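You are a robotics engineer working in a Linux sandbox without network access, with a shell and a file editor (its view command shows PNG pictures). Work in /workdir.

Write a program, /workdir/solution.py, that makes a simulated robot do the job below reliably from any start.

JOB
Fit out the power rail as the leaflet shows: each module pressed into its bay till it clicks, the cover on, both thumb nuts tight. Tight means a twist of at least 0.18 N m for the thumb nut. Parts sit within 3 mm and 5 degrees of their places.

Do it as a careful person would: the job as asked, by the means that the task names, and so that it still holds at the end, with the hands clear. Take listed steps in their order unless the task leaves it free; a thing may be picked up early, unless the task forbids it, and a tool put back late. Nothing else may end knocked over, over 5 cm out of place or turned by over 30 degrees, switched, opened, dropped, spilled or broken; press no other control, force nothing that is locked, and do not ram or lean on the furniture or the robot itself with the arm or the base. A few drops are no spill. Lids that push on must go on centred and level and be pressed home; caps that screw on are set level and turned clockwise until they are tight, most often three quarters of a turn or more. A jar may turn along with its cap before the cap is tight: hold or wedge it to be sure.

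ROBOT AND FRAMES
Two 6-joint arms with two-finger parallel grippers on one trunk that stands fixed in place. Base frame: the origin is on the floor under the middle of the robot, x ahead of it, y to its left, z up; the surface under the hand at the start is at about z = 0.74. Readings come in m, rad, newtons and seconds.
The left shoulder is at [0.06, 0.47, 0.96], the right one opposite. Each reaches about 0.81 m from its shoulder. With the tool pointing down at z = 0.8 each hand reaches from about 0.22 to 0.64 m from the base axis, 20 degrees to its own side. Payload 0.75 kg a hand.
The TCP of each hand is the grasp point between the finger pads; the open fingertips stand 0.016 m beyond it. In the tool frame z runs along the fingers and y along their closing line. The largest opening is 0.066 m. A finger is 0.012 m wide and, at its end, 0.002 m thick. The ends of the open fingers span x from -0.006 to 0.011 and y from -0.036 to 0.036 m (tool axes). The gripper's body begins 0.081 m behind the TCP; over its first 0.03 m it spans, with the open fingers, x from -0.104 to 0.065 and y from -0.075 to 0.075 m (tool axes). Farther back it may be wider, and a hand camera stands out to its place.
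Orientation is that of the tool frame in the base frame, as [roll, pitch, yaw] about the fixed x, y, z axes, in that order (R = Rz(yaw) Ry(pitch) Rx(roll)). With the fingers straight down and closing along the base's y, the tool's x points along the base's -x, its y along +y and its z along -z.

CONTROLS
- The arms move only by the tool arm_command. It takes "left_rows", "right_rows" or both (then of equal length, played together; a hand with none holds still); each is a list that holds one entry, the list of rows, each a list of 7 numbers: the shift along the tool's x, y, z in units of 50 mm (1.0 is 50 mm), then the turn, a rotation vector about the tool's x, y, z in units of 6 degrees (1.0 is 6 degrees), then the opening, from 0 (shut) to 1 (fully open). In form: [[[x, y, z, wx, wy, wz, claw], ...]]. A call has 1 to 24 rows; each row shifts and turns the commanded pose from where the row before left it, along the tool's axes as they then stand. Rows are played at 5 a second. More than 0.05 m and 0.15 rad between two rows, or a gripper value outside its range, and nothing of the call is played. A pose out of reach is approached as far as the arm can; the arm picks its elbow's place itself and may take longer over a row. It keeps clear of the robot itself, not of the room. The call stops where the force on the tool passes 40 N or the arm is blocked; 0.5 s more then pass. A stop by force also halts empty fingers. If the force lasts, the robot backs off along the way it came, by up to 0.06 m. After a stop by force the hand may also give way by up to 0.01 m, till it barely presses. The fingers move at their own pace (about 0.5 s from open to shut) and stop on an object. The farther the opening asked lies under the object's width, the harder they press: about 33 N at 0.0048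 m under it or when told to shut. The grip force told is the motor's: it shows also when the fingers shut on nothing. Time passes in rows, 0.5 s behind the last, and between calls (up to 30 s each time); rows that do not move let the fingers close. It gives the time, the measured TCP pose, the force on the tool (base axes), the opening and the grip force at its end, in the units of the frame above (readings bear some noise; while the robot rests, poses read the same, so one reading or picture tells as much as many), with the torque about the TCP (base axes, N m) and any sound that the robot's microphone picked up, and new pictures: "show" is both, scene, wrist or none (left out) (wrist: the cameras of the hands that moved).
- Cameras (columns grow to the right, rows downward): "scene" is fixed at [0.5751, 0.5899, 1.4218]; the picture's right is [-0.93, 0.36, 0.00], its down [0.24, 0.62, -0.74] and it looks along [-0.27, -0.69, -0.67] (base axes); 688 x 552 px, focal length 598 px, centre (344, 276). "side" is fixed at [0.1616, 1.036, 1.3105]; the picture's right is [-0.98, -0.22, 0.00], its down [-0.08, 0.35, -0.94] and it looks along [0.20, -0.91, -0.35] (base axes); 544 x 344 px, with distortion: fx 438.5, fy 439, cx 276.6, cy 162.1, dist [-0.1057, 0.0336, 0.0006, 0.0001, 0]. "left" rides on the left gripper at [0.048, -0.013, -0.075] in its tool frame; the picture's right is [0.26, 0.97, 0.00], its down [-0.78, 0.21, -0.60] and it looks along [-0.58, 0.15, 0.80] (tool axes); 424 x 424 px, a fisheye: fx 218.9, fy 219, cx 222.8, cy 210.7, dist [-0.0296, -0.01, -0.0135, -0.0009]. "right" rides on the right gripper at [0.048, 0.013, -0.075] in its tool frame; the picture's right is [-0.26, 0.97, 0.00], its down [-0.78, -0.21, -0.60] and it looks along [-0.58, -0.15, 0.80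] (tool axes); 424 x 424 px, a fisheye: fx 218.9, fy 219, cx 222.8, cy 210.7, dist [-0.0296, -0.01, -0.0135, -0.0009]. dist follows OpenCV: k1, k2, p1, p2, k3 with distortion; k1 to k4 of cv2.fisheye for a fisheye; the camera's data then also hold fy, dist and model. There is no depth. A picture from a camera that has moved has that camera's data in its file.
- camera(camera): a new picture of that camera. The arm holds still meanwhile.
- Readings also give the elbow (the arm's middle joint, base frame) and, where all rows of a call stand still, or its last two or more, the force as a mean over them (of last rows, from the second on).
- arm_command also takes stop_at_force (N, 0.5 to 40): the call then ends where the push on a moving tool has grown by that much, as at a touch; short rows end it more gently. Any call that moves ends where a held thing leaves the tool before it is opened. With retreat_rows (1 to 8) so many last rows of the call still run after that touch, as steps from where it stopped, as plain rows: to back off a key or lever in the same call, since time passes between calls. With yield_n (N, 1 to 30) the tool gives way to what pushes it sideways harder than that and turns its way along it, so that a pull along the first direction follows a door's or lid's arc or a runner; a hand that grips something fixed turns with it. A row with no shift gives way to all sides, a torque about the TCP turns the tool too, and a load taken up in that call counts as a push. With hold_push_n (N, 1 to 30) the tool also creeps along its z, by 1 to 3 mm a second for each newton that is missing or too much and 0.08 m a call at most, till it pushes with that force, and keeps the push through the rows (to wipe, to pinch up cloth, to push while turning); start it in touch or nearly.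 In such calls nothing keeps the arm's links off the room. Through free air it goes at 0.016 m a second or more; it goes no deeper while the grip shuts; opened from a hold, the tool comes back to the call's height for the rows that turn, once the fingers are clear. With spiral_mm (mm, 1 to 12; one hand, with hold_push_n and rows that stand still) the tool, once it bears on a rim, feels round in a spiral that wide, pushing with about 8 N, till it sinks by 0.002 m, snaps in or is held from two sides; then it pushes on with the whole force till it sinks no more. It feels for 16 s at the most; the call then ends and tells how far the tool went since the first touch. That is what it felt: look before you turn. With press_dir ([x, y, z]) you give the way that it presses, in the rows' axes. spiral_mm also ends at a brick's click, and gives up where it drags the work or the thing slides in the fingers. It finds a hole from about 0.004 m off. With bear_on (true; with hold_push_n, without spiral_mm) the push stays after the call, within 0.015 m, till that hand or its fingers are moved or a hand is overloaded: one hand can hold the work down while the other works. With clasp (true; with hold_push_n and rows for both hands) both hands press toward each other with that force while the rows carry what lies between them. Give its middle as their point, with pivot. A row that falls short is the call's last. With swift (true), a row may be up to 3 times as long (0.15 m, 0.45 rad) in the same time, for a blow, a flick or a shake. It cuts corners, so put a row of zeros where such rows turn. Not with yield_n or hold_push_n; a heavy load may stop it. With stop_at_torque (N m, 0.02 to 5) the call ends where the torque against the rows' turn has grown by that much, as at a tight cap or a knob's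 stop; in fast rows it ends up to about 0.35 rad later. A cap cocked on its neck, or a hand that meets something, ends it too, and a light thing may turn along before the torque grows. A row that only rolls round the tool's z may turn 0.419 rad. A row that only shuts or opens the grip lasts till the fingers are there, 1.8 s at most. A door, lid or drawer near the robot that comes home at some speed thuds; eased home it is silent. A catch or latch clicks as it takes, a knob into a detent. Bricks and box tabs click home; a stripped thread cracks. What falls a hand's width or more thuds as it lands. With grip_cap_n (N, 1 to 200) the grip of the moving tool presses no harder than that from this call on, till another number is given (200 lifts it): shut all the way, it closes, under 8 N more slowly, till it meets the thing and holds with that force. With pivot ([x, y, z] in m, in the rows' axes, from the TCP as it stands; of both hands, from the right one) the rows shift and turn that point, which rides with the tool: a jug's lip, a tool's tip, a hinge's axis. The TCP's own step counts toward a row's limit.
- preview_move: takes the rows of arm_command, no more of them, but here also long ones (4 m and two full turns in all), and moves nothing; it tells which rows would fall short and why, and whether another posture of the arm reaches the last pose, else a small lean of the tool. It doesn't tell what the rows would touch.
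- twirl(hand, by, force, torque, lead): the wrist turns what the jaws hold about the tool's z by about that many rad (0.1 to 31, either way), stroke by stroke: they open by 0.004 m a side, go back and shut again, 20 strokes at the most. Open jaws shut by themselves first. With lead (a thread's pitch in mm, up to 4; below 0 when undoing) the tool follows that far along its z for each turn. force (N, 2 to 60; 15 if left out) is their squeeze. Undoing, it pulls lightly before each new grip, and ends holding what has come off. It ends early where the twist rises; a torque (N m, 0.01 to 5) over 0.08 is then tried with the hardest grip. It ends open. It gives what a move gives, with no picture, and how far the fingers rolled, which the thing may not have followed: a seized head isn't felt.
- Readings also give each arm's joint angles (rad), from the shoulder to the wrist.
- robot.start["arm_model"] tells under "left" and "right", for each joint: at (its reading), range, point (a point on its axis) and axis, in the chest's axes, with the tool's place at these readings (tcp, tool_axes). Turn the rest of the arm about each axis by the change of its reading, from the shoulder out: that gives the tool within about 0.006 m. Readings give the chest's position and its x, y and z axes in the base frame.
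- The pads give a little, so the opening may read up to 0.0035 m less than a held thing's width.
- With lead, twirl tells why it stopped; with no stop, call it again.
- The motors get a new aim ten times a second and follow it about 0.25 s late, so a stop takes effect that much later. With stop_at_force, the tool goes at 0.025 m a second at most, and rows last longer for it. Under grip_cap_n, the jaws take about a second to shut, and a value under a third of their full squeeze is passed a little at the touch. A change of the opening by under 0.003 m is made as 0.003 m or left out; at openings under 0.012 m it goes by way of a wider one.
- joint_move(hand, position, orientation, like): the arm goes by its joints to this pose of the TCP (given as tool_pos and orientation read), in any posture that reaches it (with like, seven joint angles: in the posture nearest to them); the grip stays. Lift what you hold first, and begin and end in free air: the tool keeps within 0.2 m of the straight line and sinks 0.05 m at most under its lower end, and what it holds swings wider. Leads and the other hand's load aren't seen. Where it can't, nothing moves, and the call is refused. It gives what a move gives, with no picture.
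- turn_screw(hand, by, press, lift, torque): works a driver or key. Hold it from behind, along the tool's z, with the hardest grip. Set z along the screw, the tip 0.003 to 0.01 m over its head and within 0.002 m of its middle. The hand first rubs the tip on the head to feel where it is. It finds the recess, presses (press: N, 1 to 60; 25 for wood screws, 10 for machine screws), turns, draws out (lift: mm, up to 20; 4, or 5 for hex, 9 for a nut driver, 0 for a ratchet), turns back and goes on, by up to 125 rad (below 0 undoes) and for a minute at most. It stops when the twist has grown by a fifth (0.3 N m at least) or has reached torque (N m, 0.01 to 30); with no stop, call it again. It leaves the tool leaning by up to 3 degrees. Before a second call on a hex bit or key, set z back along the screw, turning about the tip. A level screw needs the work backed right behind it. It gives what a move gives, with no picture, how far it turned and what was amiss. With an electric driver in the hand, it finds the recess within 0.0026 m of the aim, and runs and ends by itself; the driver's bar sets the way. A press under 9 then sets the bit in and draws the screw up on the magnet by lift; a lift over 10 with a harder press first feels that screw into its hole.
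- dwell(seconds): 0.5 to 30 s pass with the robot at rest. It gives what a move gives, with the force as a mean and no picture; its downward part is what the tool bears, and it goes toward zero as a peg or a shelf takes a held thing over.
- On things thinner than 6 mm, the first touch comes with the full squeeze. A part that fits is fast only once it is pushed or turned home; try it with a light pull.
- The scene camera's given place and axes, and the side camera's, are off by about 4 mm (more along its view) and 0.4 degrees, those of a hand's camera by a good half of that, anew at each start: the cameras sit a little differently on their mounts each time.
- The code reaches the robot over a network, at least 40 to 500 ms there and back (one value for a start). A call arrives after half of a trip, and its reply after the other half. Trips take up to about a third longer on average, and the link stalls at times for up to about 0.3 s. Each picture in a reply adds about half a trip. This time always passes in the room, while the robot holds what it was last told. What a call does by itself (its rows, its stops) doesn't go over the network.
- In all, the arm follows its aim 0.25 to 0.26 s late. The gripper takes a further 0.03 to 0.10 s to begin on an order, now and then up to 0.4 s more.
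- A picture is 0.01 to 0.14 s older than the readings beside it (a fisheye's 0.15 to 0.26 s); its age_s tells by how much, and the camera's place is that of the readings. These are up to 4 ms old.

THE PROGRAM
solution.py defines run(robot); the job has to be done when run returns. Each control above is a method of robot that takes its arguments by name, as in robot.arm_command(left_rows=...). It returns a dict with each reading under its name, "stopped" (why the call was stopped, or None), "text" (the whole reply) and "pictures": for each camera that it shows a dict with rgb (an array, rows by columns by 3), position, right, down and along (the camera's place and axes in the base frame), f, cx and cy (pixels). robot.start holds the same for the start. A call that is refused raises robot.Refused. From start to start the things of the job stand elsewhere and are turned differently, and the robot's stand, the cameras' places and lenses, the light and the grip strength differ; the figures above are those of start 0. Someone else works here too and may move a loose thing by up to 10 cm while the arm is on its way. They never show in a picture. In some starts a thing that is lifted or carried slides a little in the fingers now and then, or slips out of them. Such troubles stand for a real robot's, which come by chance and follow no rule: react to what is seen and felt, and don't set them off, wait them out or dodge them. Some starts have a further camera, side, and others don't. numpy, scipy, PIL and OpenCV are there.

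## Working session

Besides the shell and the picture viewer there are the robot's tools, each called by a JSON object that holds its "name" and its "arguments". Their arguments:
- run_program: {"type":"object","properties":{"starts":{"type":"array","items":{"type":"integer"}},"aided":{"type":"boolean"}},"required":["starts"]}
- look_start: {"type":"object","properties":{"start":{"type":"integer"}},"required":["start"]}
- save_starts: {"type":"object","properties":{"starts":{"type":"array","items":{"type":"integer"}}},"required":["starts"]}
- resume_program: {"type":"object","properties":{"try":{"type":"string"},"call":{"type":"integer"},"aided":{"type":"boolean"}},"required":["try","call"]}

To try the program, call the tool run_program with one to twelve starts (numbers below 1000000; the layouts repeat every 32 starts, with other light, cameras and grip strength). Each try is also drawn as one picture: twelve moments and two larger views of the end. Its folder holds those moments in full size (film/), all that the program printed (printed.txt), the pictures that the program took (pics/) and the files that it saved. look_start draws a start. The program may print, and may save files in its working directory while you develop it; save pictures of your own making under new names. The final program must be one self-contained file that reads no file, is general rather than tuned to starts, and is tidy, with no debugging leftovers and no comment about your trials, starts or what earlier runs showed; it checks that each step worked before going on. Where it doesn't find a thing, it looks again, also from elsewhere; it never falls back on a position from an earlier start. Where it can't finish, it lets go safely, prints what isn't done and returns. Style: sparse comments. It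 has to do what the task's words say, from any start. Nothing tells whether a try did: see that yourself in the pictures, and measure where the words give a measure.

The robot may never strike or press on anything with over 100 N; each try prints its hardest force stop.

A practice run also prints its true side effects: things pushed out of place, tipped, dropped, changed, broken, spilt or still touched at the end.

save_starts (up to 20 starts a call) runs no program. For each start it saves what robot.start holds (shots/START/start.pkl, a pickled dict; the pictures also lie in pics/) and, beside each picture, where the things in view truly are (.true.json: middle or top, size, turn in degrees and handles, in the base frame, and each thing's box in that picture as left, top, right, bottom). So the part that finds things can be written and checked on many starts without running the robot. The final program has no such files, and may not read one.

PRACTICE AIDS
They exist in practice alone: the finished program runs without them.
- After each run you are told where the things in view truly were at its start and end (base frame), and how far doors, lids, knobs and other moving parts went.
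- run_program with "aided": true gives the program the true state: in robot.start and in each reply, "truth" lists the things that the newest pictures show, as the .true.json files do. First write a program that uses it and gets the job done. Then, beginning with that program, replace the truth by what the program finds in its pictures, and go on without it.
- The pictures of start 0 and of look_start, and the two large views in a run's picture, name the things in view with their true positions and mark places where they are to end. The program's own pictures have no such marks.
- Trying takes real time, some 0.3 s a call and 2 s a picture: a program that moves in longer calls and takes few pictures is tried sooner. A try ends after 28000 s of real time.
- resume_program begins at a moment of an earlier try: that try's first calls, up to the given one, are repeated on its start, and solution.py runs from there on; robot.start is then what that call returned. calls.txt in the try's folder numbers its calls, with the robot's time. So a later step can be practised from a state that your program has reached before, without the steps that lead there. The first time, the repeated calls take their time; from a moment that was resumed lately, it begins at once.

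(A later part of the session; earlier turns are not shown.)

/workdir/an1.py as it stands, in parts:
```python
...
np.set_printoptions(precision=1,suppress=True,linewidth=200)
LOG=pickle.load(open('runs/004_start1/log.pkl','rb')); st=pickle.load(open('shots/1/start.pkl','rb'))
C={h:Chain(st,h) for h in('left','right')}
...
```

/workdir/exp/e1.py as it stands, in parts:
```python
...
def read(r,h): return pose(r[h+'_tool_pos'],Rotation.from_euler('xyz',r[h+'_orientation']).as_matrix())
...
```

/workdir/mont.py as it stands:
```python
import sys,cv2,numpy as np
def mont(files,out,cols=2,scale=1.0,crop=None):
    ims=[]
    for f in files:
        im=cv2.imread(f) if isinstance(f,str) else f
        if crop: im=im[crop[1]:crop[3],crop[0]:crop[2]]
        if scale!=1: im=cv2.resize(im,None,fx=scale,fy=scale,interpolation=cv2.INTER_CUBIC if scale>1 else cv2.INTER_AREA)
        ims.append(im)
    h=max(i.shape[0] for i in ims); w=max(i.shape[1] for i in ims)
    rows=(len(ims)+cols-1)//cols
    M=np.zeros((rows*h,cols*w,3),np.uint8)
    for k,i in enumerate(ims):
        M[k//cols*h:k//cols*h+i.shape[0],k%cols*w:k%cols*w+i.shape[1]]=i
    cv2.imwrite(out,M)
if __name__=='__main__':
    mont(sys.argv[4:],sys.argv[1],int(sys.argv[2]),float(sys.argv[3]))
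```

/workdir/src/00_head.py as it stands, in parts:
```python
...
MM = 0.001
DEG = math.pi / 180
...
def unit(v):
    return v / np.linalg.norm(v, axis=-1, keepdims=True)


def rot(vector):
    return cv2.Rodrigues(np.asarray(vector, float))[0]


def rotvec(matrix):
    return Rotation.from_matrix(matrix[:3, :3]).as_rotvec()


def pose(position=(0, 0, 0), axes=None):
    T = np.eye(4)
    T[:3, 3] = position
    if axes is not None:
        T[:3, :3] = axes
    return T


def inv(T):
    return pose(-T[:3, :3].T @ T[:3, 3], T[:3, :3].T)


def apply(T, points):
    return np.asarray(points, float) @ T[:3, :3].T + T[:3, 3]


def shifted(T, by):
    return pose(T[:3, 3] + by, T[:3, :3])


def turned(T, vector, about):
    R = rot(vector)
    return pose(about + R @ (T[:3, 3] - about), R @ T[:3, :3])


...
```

View /workdir/v/b.png

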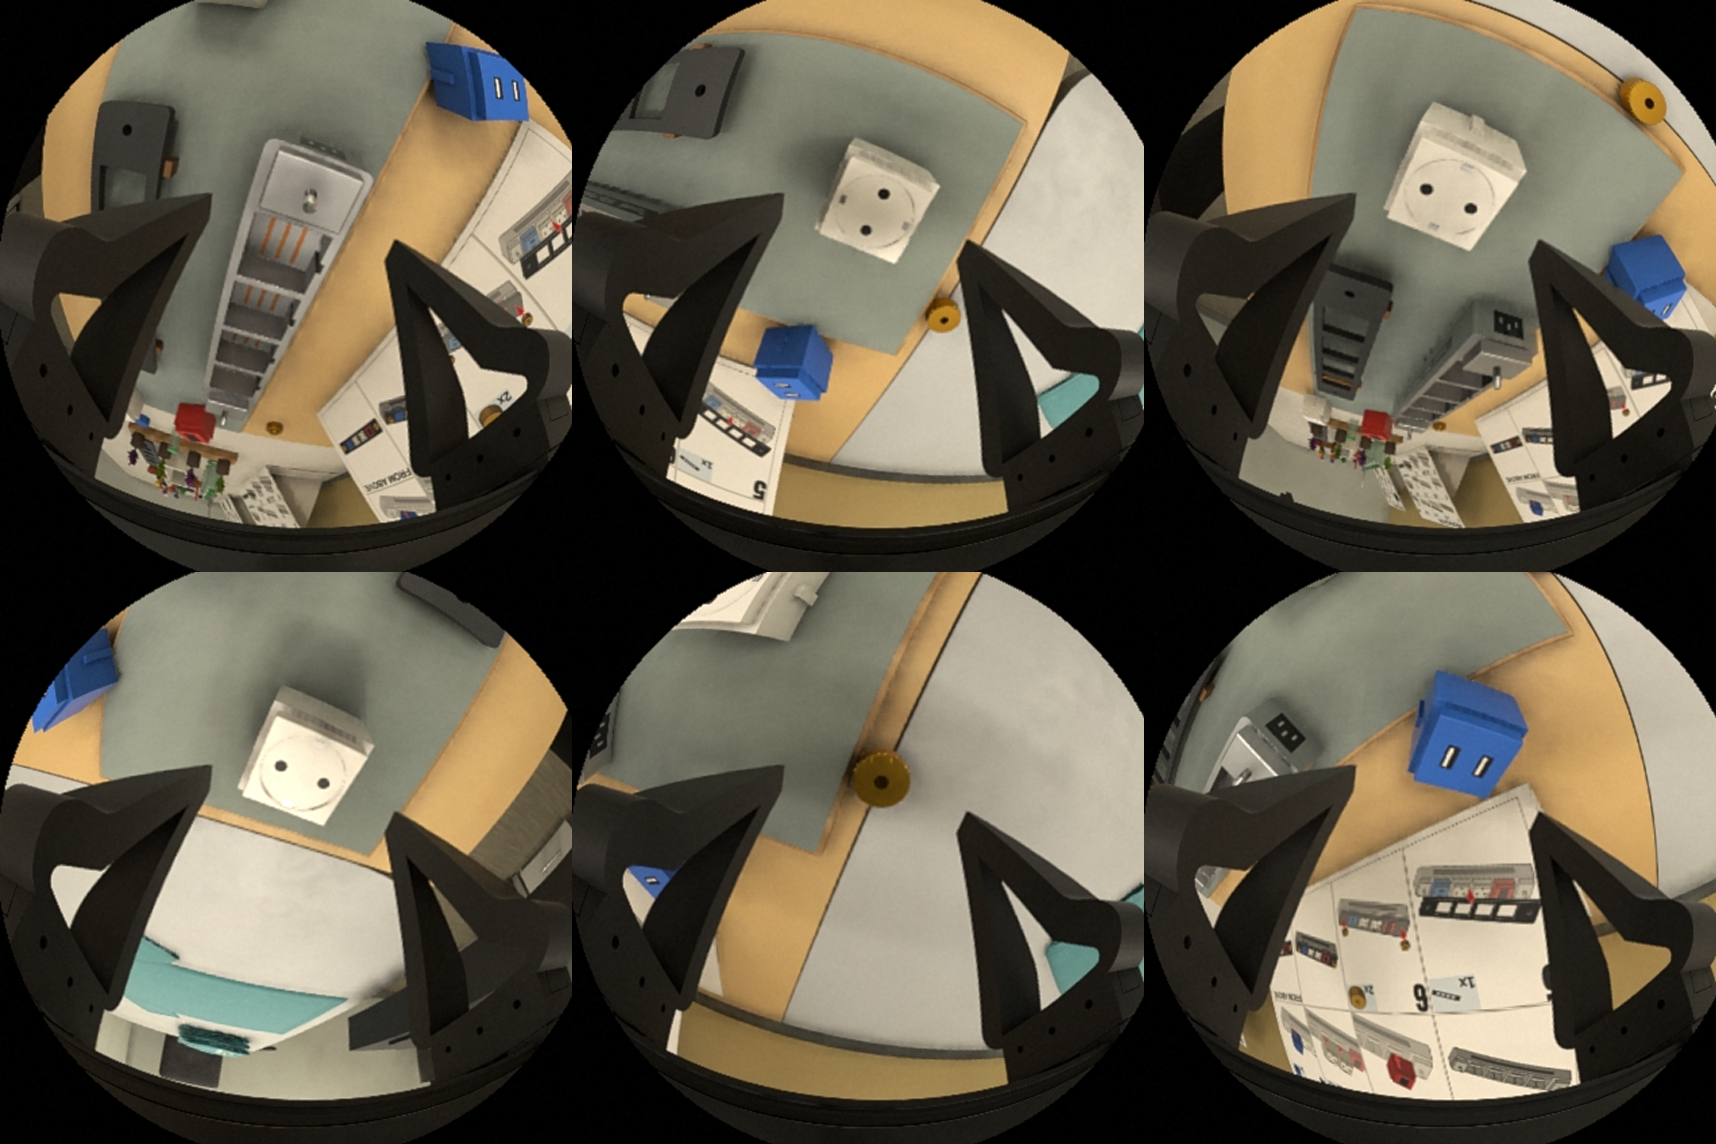

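View /workdir/v/c.png

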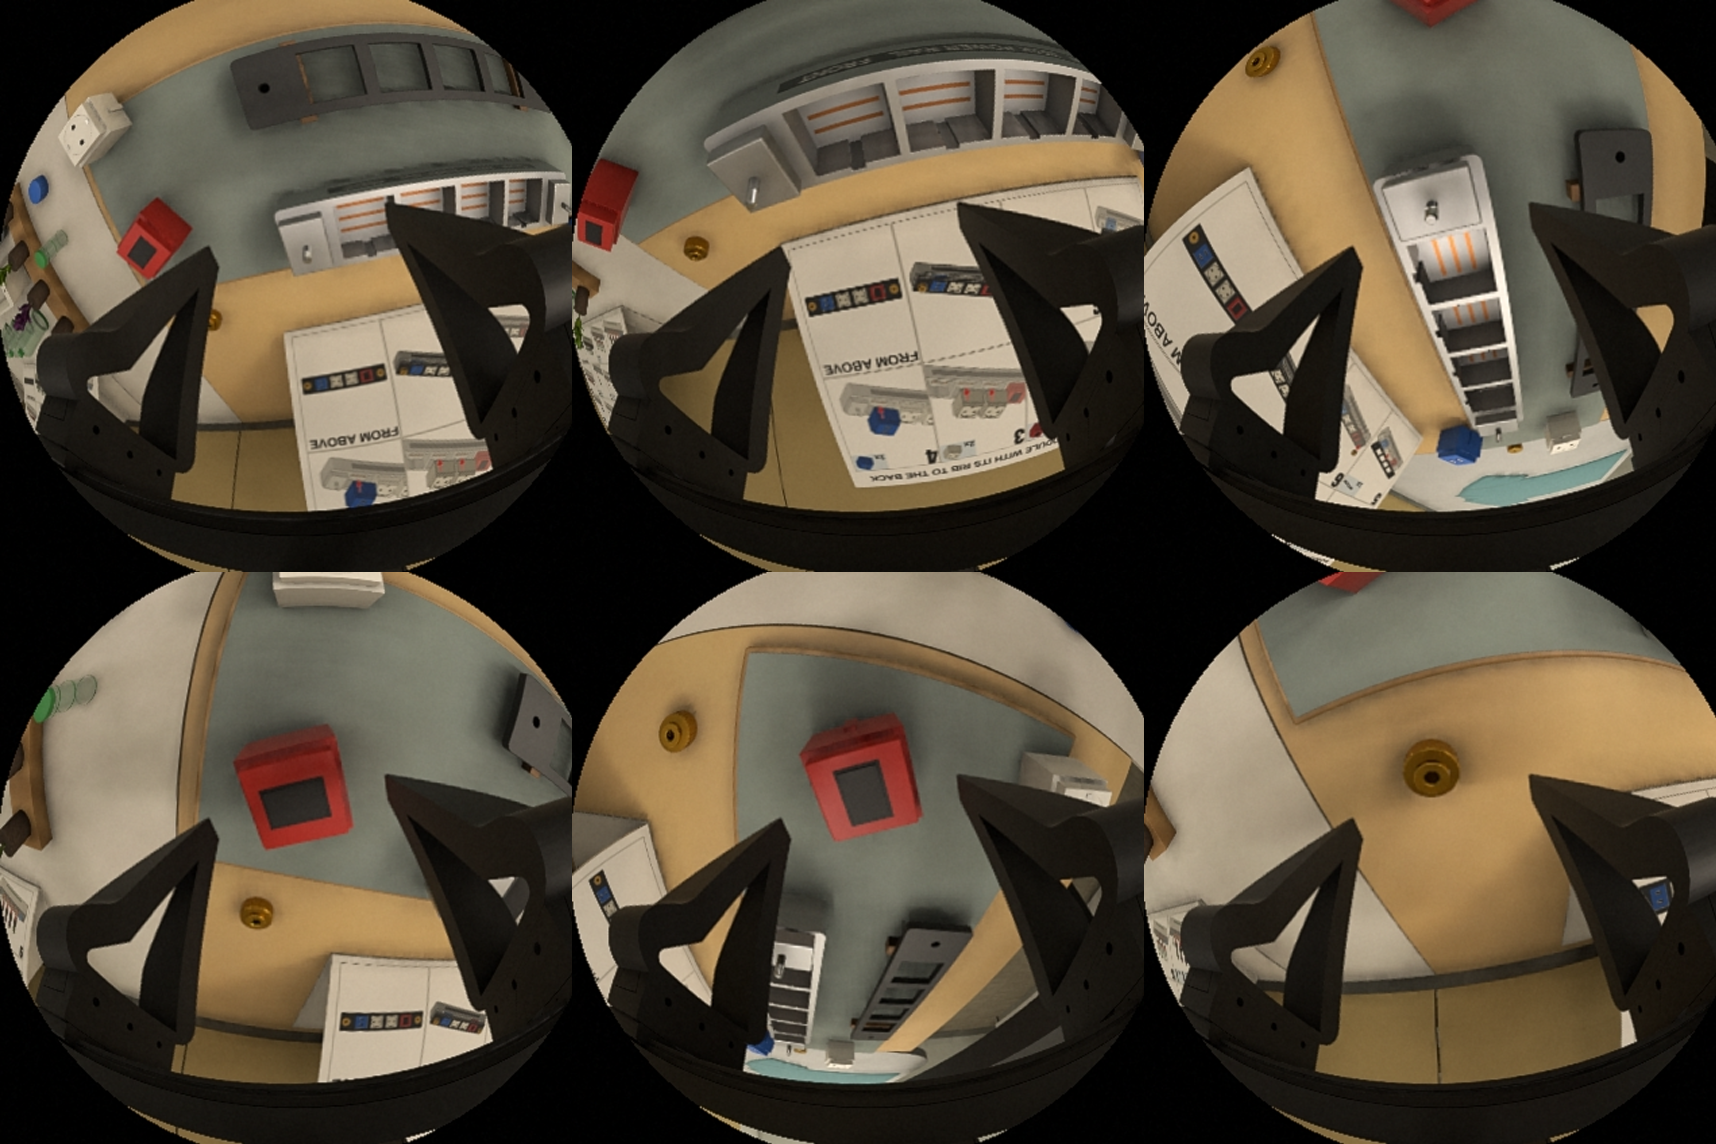

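```bash
cd /workdir; cat > src/20_cam.py <<'E'


# ---------------------------------------------------------------- cameras

class View:
    """A picture with its lens and its place."""

    def __init__(self, picture):
        self.rgb = np.asarray(picture["rgb"])
        self.focal = np.array([picture["f"], picture.get("fy", picture["f"])], float)
        self.centre = np.array([picture["cx"], picture["cy"]], float)
        self.fisheye = picture.get("model") == "fisheye"
        self.dist = np.array(picture.get("dist", np.zeros(5)), float)
        axes = np.array([picture["right"], picture["down"], picture["along"]], float).T
        self.T = pose(picture["position"], Rotation.from_matrix(axes).as_matrix())

    def pixels(self, p):
        """Pixels of points in the camera's own frame."""
        k = self.dist
        r = np.hypot(p[..., 0], p[..., 1]) + 1e-12
        if self.fisheye:
            a = np.minimum(np.arctan2(r, p[..., 2]), 1.35)
            s = a * a
            d = a * (1 + s * (k[0] + s * (k[1] + s * (k[2] + s * k[3]))))
        else:
            a = np.minimum(r / np.maximum(p[..., 2], 1e-6), 1.3)
            s = a * a
            d = a * (1 + s * (k[0] + s * (k[1] + s * k[4])))
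        return p[..., :2] * (d / r)[..., None] * self.focal + self.centre

    def project(self, points):
        return self.pixels(apply(inv(self.T), points))

    def rays(self, pixels):
        """Directions in the base frame."""
        k = self.dist
        m = (np.asarray(pixels, float) - self.centre) / self.focal
        d = np.linalg.norm(m, axis=-1) + 1e-12
        a = d.copy()
        for _ in range(8):
            s = np.minimum(a * a, 1.8)
            a = d / (1 + s * (k[0] + s * (k[1] + s * (k[2] + s * k[3] if self.fisheye else k[4]))))
        if not self.fisheye:
            a = np.arctan(a)
        return np.concatenate([m * (np.sin(a) / d)[..., None], np.cos(a)[..., None]], -1) @ self.T[:3, :3].T

    def on_level(self, pixels, z):
        d = self.rays(pixels)
        return self.T[:3, 3] + d * ((z - self.T[2, 3]) / np.minimum(d[..., 2], -1e-3))[..., None]


def sample(image, pixels):
    flat = np.asarray(pixels, np.float32).reshape(-1, 2)
    grid = np.zeros((-(-len(flat) // 1024) * 1024 + 1024, 2), np.float32)
    grid[:len(flat)] = flat
    values = cv2.remap(image, grid.reshape(-1, 1024, 2), None, cv2.INTER_LINEAR)
    return values.reshape(-1, *image.shape[2:])[:len(flat)].reshape(*pixels.shape[:-1], *image.shape[2:])
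E
cat > lib.py <<'E'
import glob,json,pickle,sys
for _f in sorted(glob.glob('/workdir/src/*.py')): exec(compile(open(_f).read(),_f,'exec'))
from mont import mont
np.set_printoptions(precision=4,suppress=True,linewidth=200)
def loadpic(f):
    d=json.load(open(f.replace('.png','.json'))); d['rgb']=cv2.imread(f)[:,:,::-1].copy(); return d
def load(f): return View(loadpic(f))
def logpics(run):
    return [e for e in pickle.load(open(run+'/log.pkl','rb')) if e['tag'].startswith('pic')]
def ortho(v,T,xr,yr,res,grid=0.01):
    xs=np.arange(*xr,res); ys=np.arange(*yr,res)
    P=np.stack(np.meshgrid(xs,ys[::-1]),-1); P=np.concatenate([P,0*P[...,:1]],-1)
    im=sample(v.rgb,v.project(apply(T,P)))[:,:,::-1].copy()
    if grid:
        o=im.copy()
        for x in np.arange(np.ceil(xr[0]/grid),xr[1]/grid): 
            u=int(round((x*grid-xr[0])/res)); cv2.line(o,(u,0),(u,9999),(0,255,255),1); cv2.putText(im,str(int(round(x*grid*1000))),(u,10),0,0.35,(255,0,255))
        for y in np.arange(np.ceil(yr[0]/grid),yr[1]/grid): 
            u=len(ys)-1-int(round((y*grid-yr[0])/res)); cv2.line(o,(0,u),(9999,u),(0,255,255),1); cv2.putText(im,str(int(round(y*grid*1000))),(0,u),0,0.35,(255,0,255))
        im=cv2.addWeighted(im,0.8,o,0.2,0)
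    return im
E
python3 - <<'E'
from lib import *
P=logpics('runs/004_start1')
V=[View(list(e['r']['pictures'].values())[0]) for e in P]
for i,v in enumerate(V): print(i,P[i]['h'],v.T[:3,3], end=';')
R=rot(Z*-90*DEG)
ims=[ortho(V[i],pose([0.503,-0.035,z],R),(-0.16,0.16),(-0.045,0.045),0.0002) for i,z in((3,0.785),(8,0.785),(17,0.785))]
mont(ims,'v/a.png',1)
E
```

```text
0 right [ 0.2835 -0.3156  1.0523];1 left [0.4002 0.1081 0.977 ];2 left [0.4041 0.0501 0.9322];3 left [0.4222 0.0282 0.895 ];4 left [ 0.4145 -0.022   0.862 ];5 left [0.4067 0.026  0.82  ];6 left [0.4327 0.0874 0.8933];7 left [0.486  0.1596 0.906 ];8 left [0.4882 0.1384 0.9267];9 left [0.3718 0.1923 0.9152];10 left [0.4066 0.2642 0.8922];11 left [0.4321 0.1457 0.8989];12 left [0.441  0.2738 0.8771];13 left [0.5202 0.2332 0.9078];14 left [ 0.1796 -0.6934  1.423 ];15 left [0.2482 0.7832 1.2359];16 right [ 0.4026 -0.1377  0.977 ];17 right [ 0.4225 -0.0947  0.8971];18 right [ 0.4853 -0.2056  0.9261];19 right [ 0.4223 -0.2964  0.9048];20 right [ 0.4802 -0.3344  0.9033];21 right [ 0.529  -0.2756  0.8658];22 right [ 0.3721 -0.0827  0.9073];23 right [ 0.3379 -0.0215  0.9071];24 right [ 0.1796 -0.6934  1.423 ];25 right [0.2482 0.7832 1.2359];
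```

View /workdir/v/a.png

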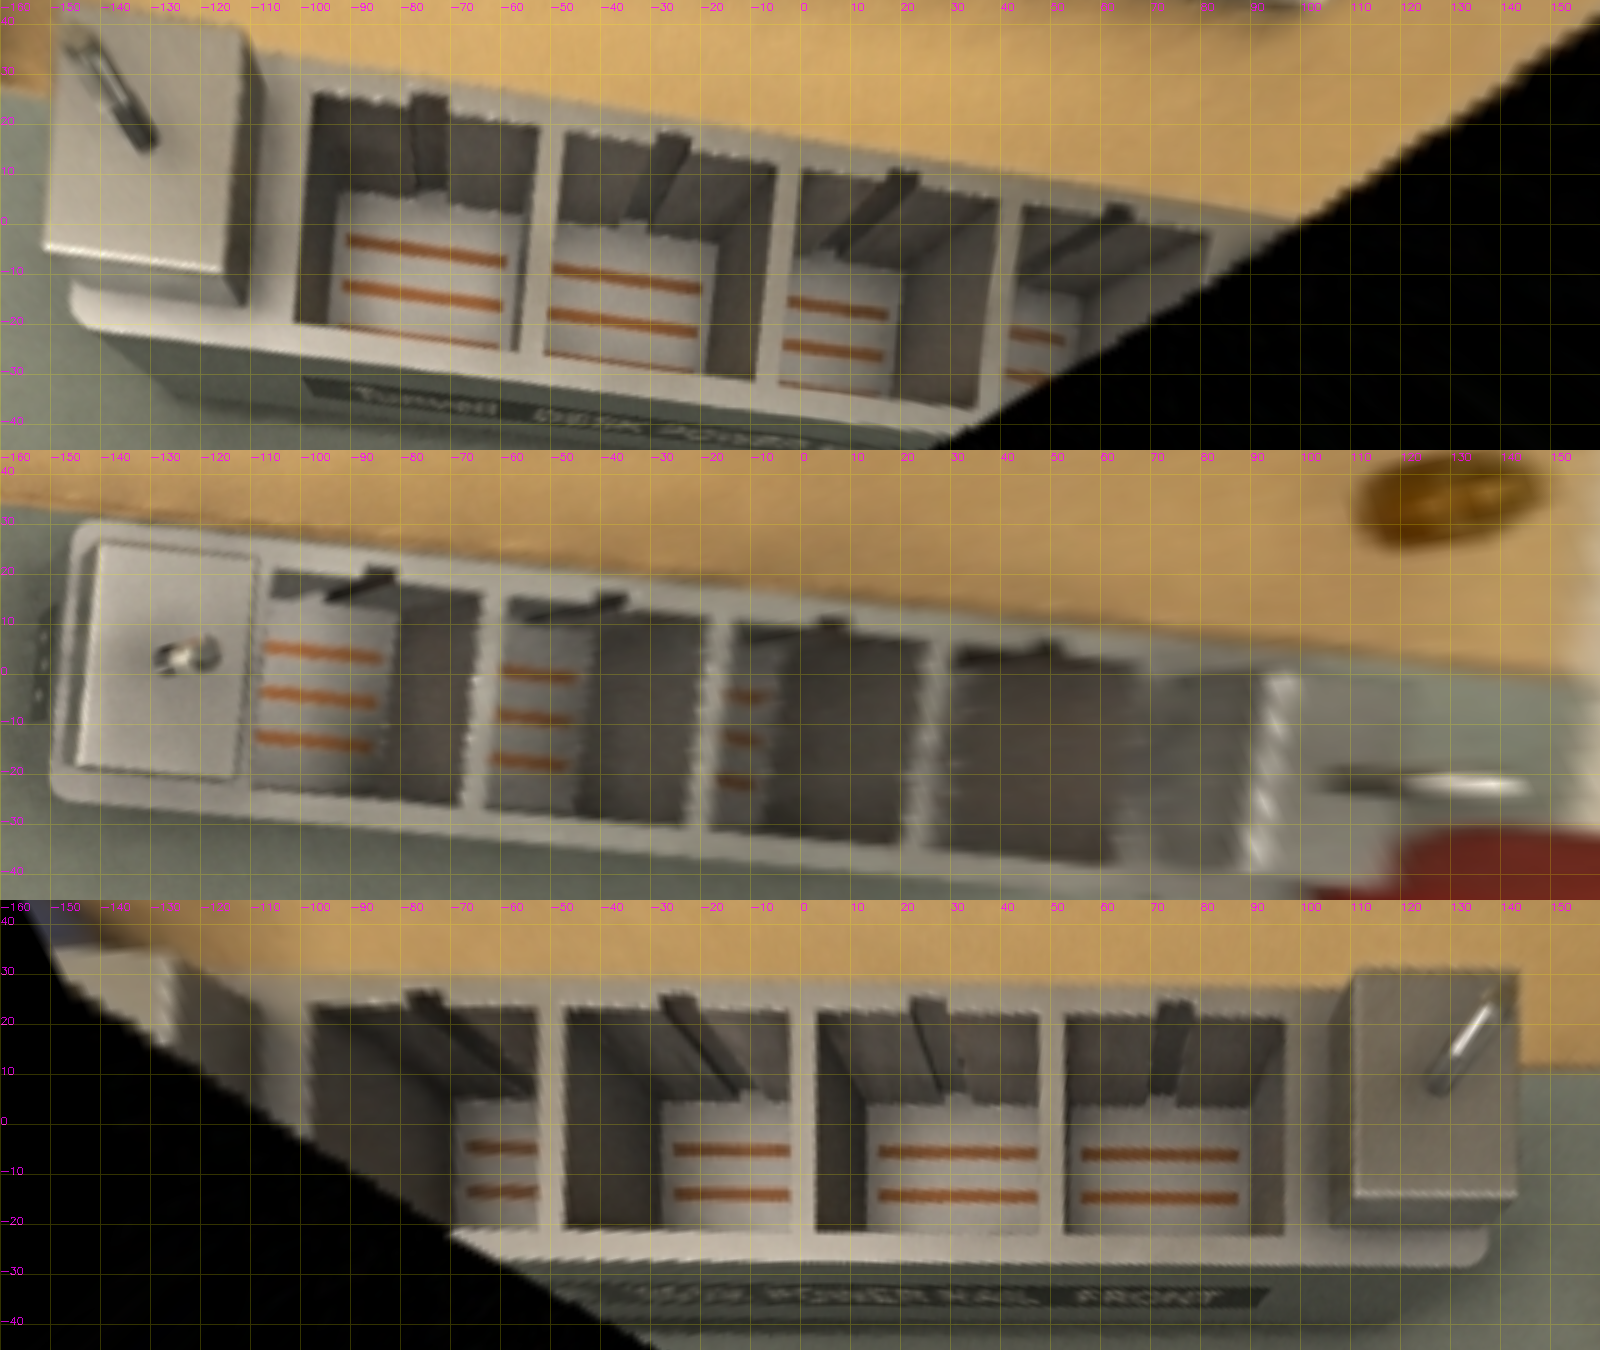

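```bash
cd /workdir
cat > src/30_fit.py <<'E'


# ---------------------------------------------------------------- fitting shapes to pictures

ANY = np.zeros(3)
LIGHT = np.ones(3) / 3
DARK = -LIGHT
WARM = np.array([0.7, 0.0, -0.7])


class Shape:
    """Edges to look for and boxes that block the view. It is given in mm and kept in m.

    Each edge point holds its place, its direction, the way to its inner side and a cue:
    the colour step to be expected going inward."""

    def __init__(self, spacing):
        self.spacing = spacing
        self.edges = np.zeros((0, 4, 3))
        self.boxes = np.zeros((0, 2, 3))
        self.barrels = []

    def _add(self, points, along, inward, cue):
        rows = np.stack(np.broadcast_arrays(points * MM, along, np.asarray(inward, float), cue), 1)
        self.edges = np.concatenate([self.edges, rows])

    def line(self, a, b, inward=Z, cue=ANY, trim=1.0, count=None):
        a, b = np.array(a, float), np.array(b, float)
        length = np.linalg.norm(b - a)
        n = count or max(1, int(length / self.spacing))
        s = trim + (np.arange(n) + 0.5) / n * (length - 2 * trim)
        self._add(a + s[:, None] * (b - a) / length, (b - a) / length, inward, cue)

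    def rectangle(self, centre, hx, hy, cue=ANY, trim=1.0, axes=(X, Y)):
        u, v = axes
        for s in (-1, 1):
            self.line(centre + s * hy * v - hx * u, centre + s * hy * v + hx * u, -s * v, cue, trim)
            self.line(centre + s * hx * u - hy * v, centre + s * hx * u + hy * v, -s * u, cue, trim)

    def circle(self, centre, radius, cue=ANY, count=12):
        a = np.arange(count) * 2 * math.pi / count
        out = np.stack([np.cos(a), np.sin(a), 0 * a], 1)
        self._add(centre + radius * out, np.cross(Z, out), -out, cue)

    def box(self, lo, hi):
        self.boxes = np.concatenate([self.boxes, np.sort(np.array([lo, hi], float), 0)[None] * MM])

    def barrel(self, foot, radius, height, cue=ANY):
        self.barrels.append((np.array(foot, float) * MM, radius * MM, height * MM, cue))

    def outline(self, eye):
        """All edge points as seen from the eye, with the flanks of the round pieces."""
        rows = [self.edges]
        for foot, radius, height, cue in self.barrels:
            to = (eye - foot)[:2]
            spread = math.acos(min(1, radius / (np.linalg.norm(to) + 1e-9)))
            for a in math.atan2(to[1], to[0]) + np.array([-spread, spread]):
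                out = np.array([math.cos(a), math.sin(a), 0])
                rows.append([[foot + out * radius + Z * height * s, Z, -out, cue] for s in np.linspace(0.15, 0.85, 5)])
        return np.concatenate(rows)

    def hides(self, points, eye, margin):
        """Which of the points this shape hides from the eye, all in its own frame."""
        d = (eye - points)[:, None] + 1e-12
        a = (self.boxes[:, 0] - margin - points[:, None]) / d
        b = (self.boxes[:, 1] + margin - points[:, None]) / d
        near, far = np.minimum(a, b).max(2), np.maximum(a, b).min(2)
        hidden = ((near < far) & (far > 0) & (near < 1)).any(1)
        d = d[:, 0]
        for foot, radius, height, _ in self.barrels:
            p = points - foot
            dd = (d[:, :2] ** 2).sum(1)
            mid = -(p[:, :2] * d[:, :2]).sum(1) / dd
            gap = mid ** 2 - ((p[:, :2] ** 2).sum(1) - (radius + margin) ** 2) / dd
            half = np.sqrt(np.maximum(gap, 0))
            a, b = (-margin - p[:, 2]) / d[:, 2], (height + margin - p[:, 2]) / d[:, 2]
            near, far = np.maximum(mid - half, np.minimum(a, b)), np.minimum(mid + half, np.maximum(a, b))
            hidden |= (gap > 0) & (near < far) & (far > 0) & (near < 1)
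        return hidden


class Picture(View):
    """A view in which shapes can be fitted. The mask tells which pixels show the room."""

    def __init__(self, picture):
        super().__init__(picture)
        self.smooth = cv2.GaussianBlur(self.rgb.astype(np.float32), (0, 0), 0.6)
        self.mask = np.zeros(self.rgb.shape[:2], np.uint8)
        self.mask[3:-3, 3:-3] = 255

    def shows(self, points):
        p = apply(inv(self.T), points)
        return (sample(self.mask, self.pixels(p)) > 250) & (p[..., 2] > 0.3 * np.linalg.norm(p, axis=-1))

    def visible(self, shape, T, others=()):
        """The edge points of a shape at T that this picture shows."""
        eye = apply(inv(T), self.T[:3, 3])
        edges = shape.outline(eye)
        edges = edges[self.shows(apply(T, edges[:, 0]))]
        edges = edges[~shape.hides(edges[:, 0], eye, -0.25 * MM)]
        for other, at in others:
            edges = edges[~other.hides(apply(inv(at) @ T, edges[:, 0]), apply(inv(at), self.T[:3, 3]), 0.5 * MM)]
        return edges

    def trace(self, edges, T):
        """Pixels of the edge points and their inward normals in the picture."""
        C = inv(self.T) @ T
        at = self.pixels(apply(C, edges[:, 0]))
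        along = unit(self.pixels(apply(C, edges[:, 0] + 1e-4 * edges[:, 1])) - at + 1e-12)
        inward = self.pixels(apply(C, edges[:, 0] + 1e-4 * edges[:, 2])) - at
        normal = along[:, ::-1] * [1, -1]
        return at, normal * np.where((normal * inward).sum(1) < 0, -1, 1)[:, None]

    def steps(self, at, normal, cue, reach):
        """Offset and strength of the best colour step along each normal."""
        pitch = 0.5 if reach < 5 else 1.0
        t = np.arange(-reach - 2 * pitch, reach + 2.1 * pitch, pitch)
        line = at[:, None] + t[:, None] * normal[:, None]
        aside = (normal[:, ::-1] * [1, -1])[:, None] * 1.2
        rows = [sample(self.smooth, line + s * aside) for s in (-1, 0, 1)]
        profile = sum(rows) / 3
        level = profile.mean(1, keepdims=True)
        level = 0.5 * level + 0.5 * level.mean(2, keepdims=True) + 15
        slope = (profile[:, 2:] - profile[:, :-2]) / (2 * pitch * level)
        response = np.where(cue.any(1)[:, None], (slope * cue[:, None]).sum(2), np.sqrt((slope ** 2).mean(2)))
        left, mid, right = response[:, :-2], response[:, 1:-1], response[:, 2:]
        t = t[2:-2]
        merit = np.where((mid > left) & (mid >= right), np.sqrt(np.clip(mid, 0, 0.25)), 0) * np.exp(-(t / reach) ** 2)
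        i, j = np.arange(len(at)), merit.argmax(1)
        shift = 0.5 * (left[i, j] - right[i, j]) / np.minimum(left[i, j] - 2 * mid[i, j] + right[i, j], -1e-9)
        return t[j] + pitch * np.clip(shift, -1, 1), np.where(merit[i, j] > 0, mid[i, j], 0)

    def equations(self, edges, T, reach):
        """Normal equations for a small shift and turn of T about its origin, in the base axes."""
        at, normal = self.trace(edges, T)
        offset, strength = self.steps(at, normal, edges[:, 3], reach)
        points = apply(T, edges[:, 0])
        pull = np.stack([((self.project(points + 1e-5 * e) - at) * normal).sum(1) / 1e-5 for e in (X, Y, Z)], 1)
        J = np.hstack([pull, np.cross(points - T[:3, 3], pull)])
        trust = np.clip((strength - 0.015) / 0.05, 0, 1)
        return J, offset, trust


class Fit:
    def __init__(self, T, score, count, info):
        self.T, self.score, self.count, self.info = T, score, count, info


def nudged(T, d):
    return pose(T[:3, 3] + d[:3], rot(d[3:]) @ T[:3, :3])


def offset_of(T, origin):
    return np.concatenate([T[:3, 3] - origin[:3, 3], rotvec(T @ inv(origin))])


def refine(pictures, shape, T, slack, others=(), reaches=(8, 6, 4, 3, 2, 2, 1.5), prior=None):
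    """Moves T till the shape's edges lie on those of the pictures. Slack is how far it may go from the prior."""
    prior = T if prior is None else prior
    stiff = np.diag(1 / np.square(slack))
    info, score, count = np.zeros((6, 6)), 0.0, 0
    for k, reach in enumerate(reaches):
        if k % 3 == 0:
            seen = [(p, p.visible(shape, T, others)) for p in pictures]
        sets = [p.equations(edges, T, reach) for p, edges in seen if len(edges)]
        if not sets:
            break
        J, offset, trust = (np.concatenate(part) for part in zip(*sets))
        d, drift = np.zeros(6), offset_of(T, prior)
        for _ in range(4):
            miss = offset - J @ d
            weight = trust / (1 + (miss / (0.3 * reach)) ** 2) ** 2 / (0.5 + 0.15 * reach) ** 2
            info = (J.T * weight) @ J
            d = np.linalg.solve(info + stiff, (J.T * weight) @ offset - stiff @ drift)
        T = nudged(T, d)
        count = len(offset)
        score = float((trust * np.exp(-0.5 * ((offset - J @ d) / 0.6) ** 2)).sum() / (count + 5))
    return Fit(T, score, count, info)
E
cat > geo.py <<'E'
from lib import *
def draw(p,items,scale=3,crop=None,others=()):
    im=cv2.resize(p.rgb[:,:,::-1],None,fx=scale,fy=scale,interpolation=cv2.INTER_CUBIC)
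    for sh,T in items:
        e=p.visible(sh,T,[o for o in list(items)+list(others) if o[1] is not T])
        if not len(e): continue
        at,n=p.trace(e,T); off,st=p.steps(at,n,e[:,3],2)
        for a,o,s in zip(at,off,st):
            c=(0,255,0) if abs(o)<0.7 and s>0.03 else (255,0,255)
            cv2.circle(im,tuple(np.round(((a+0.5)*scale-0.5)*16).astype(int)),16,c,-1,cv2.LINE_AA,4)
    if crop: im=im[int(crop[1]*scale):int(crop[3]*scale),int(crop[0]*scale):int(crop[2]*scale)]
    return im
def darkmask(p):
    if not p.fisheye: return
    g=p.smooth.max(2); m=(g<46).astype(np.uint8)
    m=cv2.morphologyEx(m,cv2.MORPH_OPEN,np.ones((3,3)))
    n,l=cv2.connectedComponents(m); m=np.isin(l,[l[0,0],l[-1,0],l[-1,-1],l[0,-1],l[410,212]])&(m>0)
    p.mask[cv2.dilate(m.astype(np.uint8),np.ones((11,11)))>0]=0
G=dict(rim=35,bay=23,bayy=23,pitch=51,slot=3.7,slotd=3,floor=6,sy=11,sw=1.2,sl=20,b0=108,b1=138,bw=23,bt=45,stud=123,sr=3,lab=90,l0=15,l1=27,L=142,W=29,top=63,
       cL=142,cW=29,win=20.5,winy=20.5,cp=51,hole=3.5,hx=123,ct=8, bL=309,bW=104,bz=0,cx=0,cy=-118,cz=12,bx=0,by=-60)
def rail(g,sp=4):
    s=Shape(sp); A=np.array; C=dict(count=8)
    h=g['rim']
    for k in (-1,1):
        s.line((-135,k*g['W'],h),(135,k*g['W'],h),count=50); s.line((k*g['L'],-22,h),(k*g['L'],22,h),**C)
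        s.box((-142,k*g['bayy'],0),(142,k*g['W'],h))
        s.box((k*(1.5*g['pitch']+g['bay']),-29,0),(k*142,29,h))
        s.box((k*g['b0'],-g['bw'],h),(k*g['b1'],g['bw'],g['bt']))
        for x in(g['b0'],g['b1']): s.line((k*x,-20,g['bt']),(k*x,20,g['bt']),**C)
        for y in(-1,1): s.line((k*111,y*g['bw'],g['bt']),(k*135,y*g['bw'],g['bt']),count=6)
        s.barrel((k*g['stud'],0,g['bt']),g['sr'],g['top']-g['bt'])
    for i in range(4):
        c=(i-1.5)*g['pitch']; b=g['bay']
        for k in(-1,1):
            s.line((c+k*b,-21,h),(c+k*b,21,h),-k*X,DARK,**C)
            s.line((c+k*5,g['bayy'],h),(c+k*21,g['bayy'],h),-Y,DARK,count=4)
            s.line((c+k*b,-21,g['floor']),(c+k*b,21,g['floor']),-k*X,LIGHT,count=5)
            s.line((c+k*5,g['bayy'],g['floor']),(c+k*21,g['bayy'],g['floor']),-Y,LIGHT,count=3)
            s.line((c+k*g['slot'],23.5,h),(c+k*g['slot'],25.5,h),-k*X,DARK,trim=0,count=1)
            for j in(-1,0,1): s.line((c-18,j*g['sy']+k*g['sw'],g['floor']),(c+18,j*g['sy']+k*g['sw'],g['floor']),-k*Y,WARM,count=4)
        s.line((c-3,g['bayy']+g['slotd'],h),(c+3,g['bayy']+g['slotd'],h),-Y,DARK,count=2)
        s.line((c-21,-g['bayy'],h),(c+21,-g['bayy'],h),Y,DARK,**C)
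        if i: s.box((c-b,-29,0),(c-g['pitch']+b,29,h))
    for z,k in((g['l0'],1),(g['l1'],-1)): s.line((-80,-g['W'],z),(80,-g['W'],z),k*Z,DARK,count=20)
    for k in(-1,1): s.line((k*g['lab'],-g['W'],17),(k*g['lab'],-g['W'],25),-k*X,DARK,count=3)
    return s
def cover(g):
    s=Shape(4);h=g['ct']
    for k in(-1,1):
        for z in(0,h):
            s.line((-135,k*g['cW'],z),(135,k*g['cW'],z),-k*Y,DARK if z==0 else ANY,count=40); s.line((k*g['cL'],-22,z),(k*g['cL'],22,z),-k*X,DARK if z==0 else ANY,count=8)
        s.box((-142,k*g['winy'],0),(142,k*g['cW'],h)); s.box((k*(1.5*g['cp']+g['win']),-29,0),(k*142,29,h))
        s.circle(np.array([k*g['hx'],0,h]),g['hole'],DARK,10)
    for i in range(4):
        c=(i-1.5)*g['cp']
        for k in(-1,1):
            for z in(0,h):
                s.line((c+k*g['win'],-18,z),(c+k*g['win'],18,z),-k*X,LIGHT if z==0 else ANY,count=6)
                s.line((c-18,k*g['winy'],z),(c+18,k*g['winy'],z),-k*Y,LIGHT if z==0 else ANY,count=6)
        if i: s.box((c-g['win'],-29,0),(c-g['cp']+g['win'],29,h))
    return s
def board(g):
    s=Shape(8)
    for k in(-1,1):
        s.line((-300,k*g['bW'],g['bz']),(300,k*g['bW'],g['bz']),-k*Y,-WARM,count=60); s.line((k*g['bL'],-100,g['bz']),(k*g['bL'],100,g['bz']),-k*X,-WARM,count=24)
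    return s
def merge(items):
    s=Shape(4)
    for sh,d in items:
        d=np.array(d)*MM; e=sh.edges.copy(); e[:,0]+=d; s.edges=np.concatenate([s.edges,e]); s.boxes=np.concatenate([s.boxes,sh.boxes+d]); s.barrels+=[(b[0]+d,*b[1:]) for b in sh.barrels]
    return s
def scene(g): return merge([(rail(g),(0,0,0)),(cover(g),(g['cx'],g['cy'],g['cz'])),(board(g),(g['bx'],g['by'],0))])
def camfit(p,sh,T,n=40,seed=0):
    rng=np.random.default_rng(seed); best=None
    c=p.T[:3,3]+p.T[:3,2]*0.09
    for i in range(n):
        T0=T if best is None or i%2 else best.T
        if i: T0=shifted(turned(T0,rng.normal(size=3)*3*DEG*(1 if i%2 else .4),c),rng.normal(size=3)*(0.005 if i%2 else .002))
        f=refine([p],sh,T0,[.03]*3+[.2]*3,reaches=(14,10,8,6,4,3,2,2))
        if best is None or f.score>best.score: best=f
    return best
E
python3 - <<'E'
from geo import *
import time
P=logpics('runs/004_start1')
V=[Picture(list(e['r']['pictures'].values())[0]) for e in P]
T=pose([0.503,-0.035,0.75],rot(Z*-90*DEG)); sh=scene(G); F={}
t=time.time()
for i in range(22):
    darkmask(V[i]); f=camfit(V[i],sh,T); F[i]=f.T; print(i,round(f.score,2),f.count,offset_of(f.T,T)*[1e3,1e3,1e3,57,57,57])
print(time.time()-t)
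pickle.dump(F,open('F.pkl','wb'))
mont([draw(V[i],[(sh,F[i])],2) for i in(2,8,16,17)],'v/a.png',2)
E
```

```text
0 0.72 318 [ 5.6464  1.0463 -4.9442  1.2515  0.1185 -0.3284]
1 0.61 571 [-12.5303   1.4737 -10.5557   1.6784  -0.4664  -5.7531]
2 0.58 506 [-6.7378  2.2153 -7.5157  3.0066 -1.3397 -5.6006]
3 0.55 359 [-5.0025  3.4118 -6.5691  4.2296 -1.3493 -5.1068]
4 0.53 359 [-0.834   0.5172 -1.8232  4.6009 -1.8096 -4.4282]
5 0.7 186 [-6.1648 -5.0743 -5.2843  4.8089 -1.6757 -4.421 ]
6 0.54 441 [ -5.442    3.6221 -11.3723   3.5903  -3.3979  -5.8838]
7 0.65 546 [-10.875    6.2766 -15.1296   2.8864  -1.8726  -5.8627]
8 0.59 586 [ -8.7121   7.8707 -10.9886   2.7225  -1.1822  -5.2974]
9 0.67 131 [-26.5049  -7.2533 -16.8783   3.0658  -1.5499  -6.8404]
10 0.6 685 [-29.0486  -5.3872 -15.3471   2.2857  -1.3929  -6.8506]
11 0.73 61 [-17.4636  -5.5185  -8.8353   0.8498   0.4037  -5.6136]
12 0.83 26 [-38.6404  -0.5701 -16.408    2.7031   6.3359  -6.6624]
13 0.51 189 [-26.5497  -7.9106 -31.7003   4.02    -3.0218  -5.8211]
14 0.34 870 [  2.6983   5.8694 -10.1696   0.601   -0.1916  -0.1216]
15 0.64 799 [ 3.6997 -5.64   -4.9292 -0.1174 -0.0671  0.2605]
16 0.58 606 [ 2.9983  1.0404 -4.4655  0.9621 -0.1273 -0.3735]
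17 0.52 363 [ 2.6744  1.5286 -3.0881  0.7869  0.2573 -0.0223]
18 0.63 555 [ 2.6917  3.8058 -5.0189  0.4098  0.1623 -0.4804]
19 0.8 27 [-21.3963  14.8303  30.2976  -0.8848   3.5249  -1.6186]
20 0.73 591 [ 2.8235  5.8604 -6.1743  0.4518  0.3676 -0.7465]
21 0.83 26 [ 2.8983 -5.6922 -5.8891  2.9481 -1.1068 -0.1895]
15.06687331199646
```

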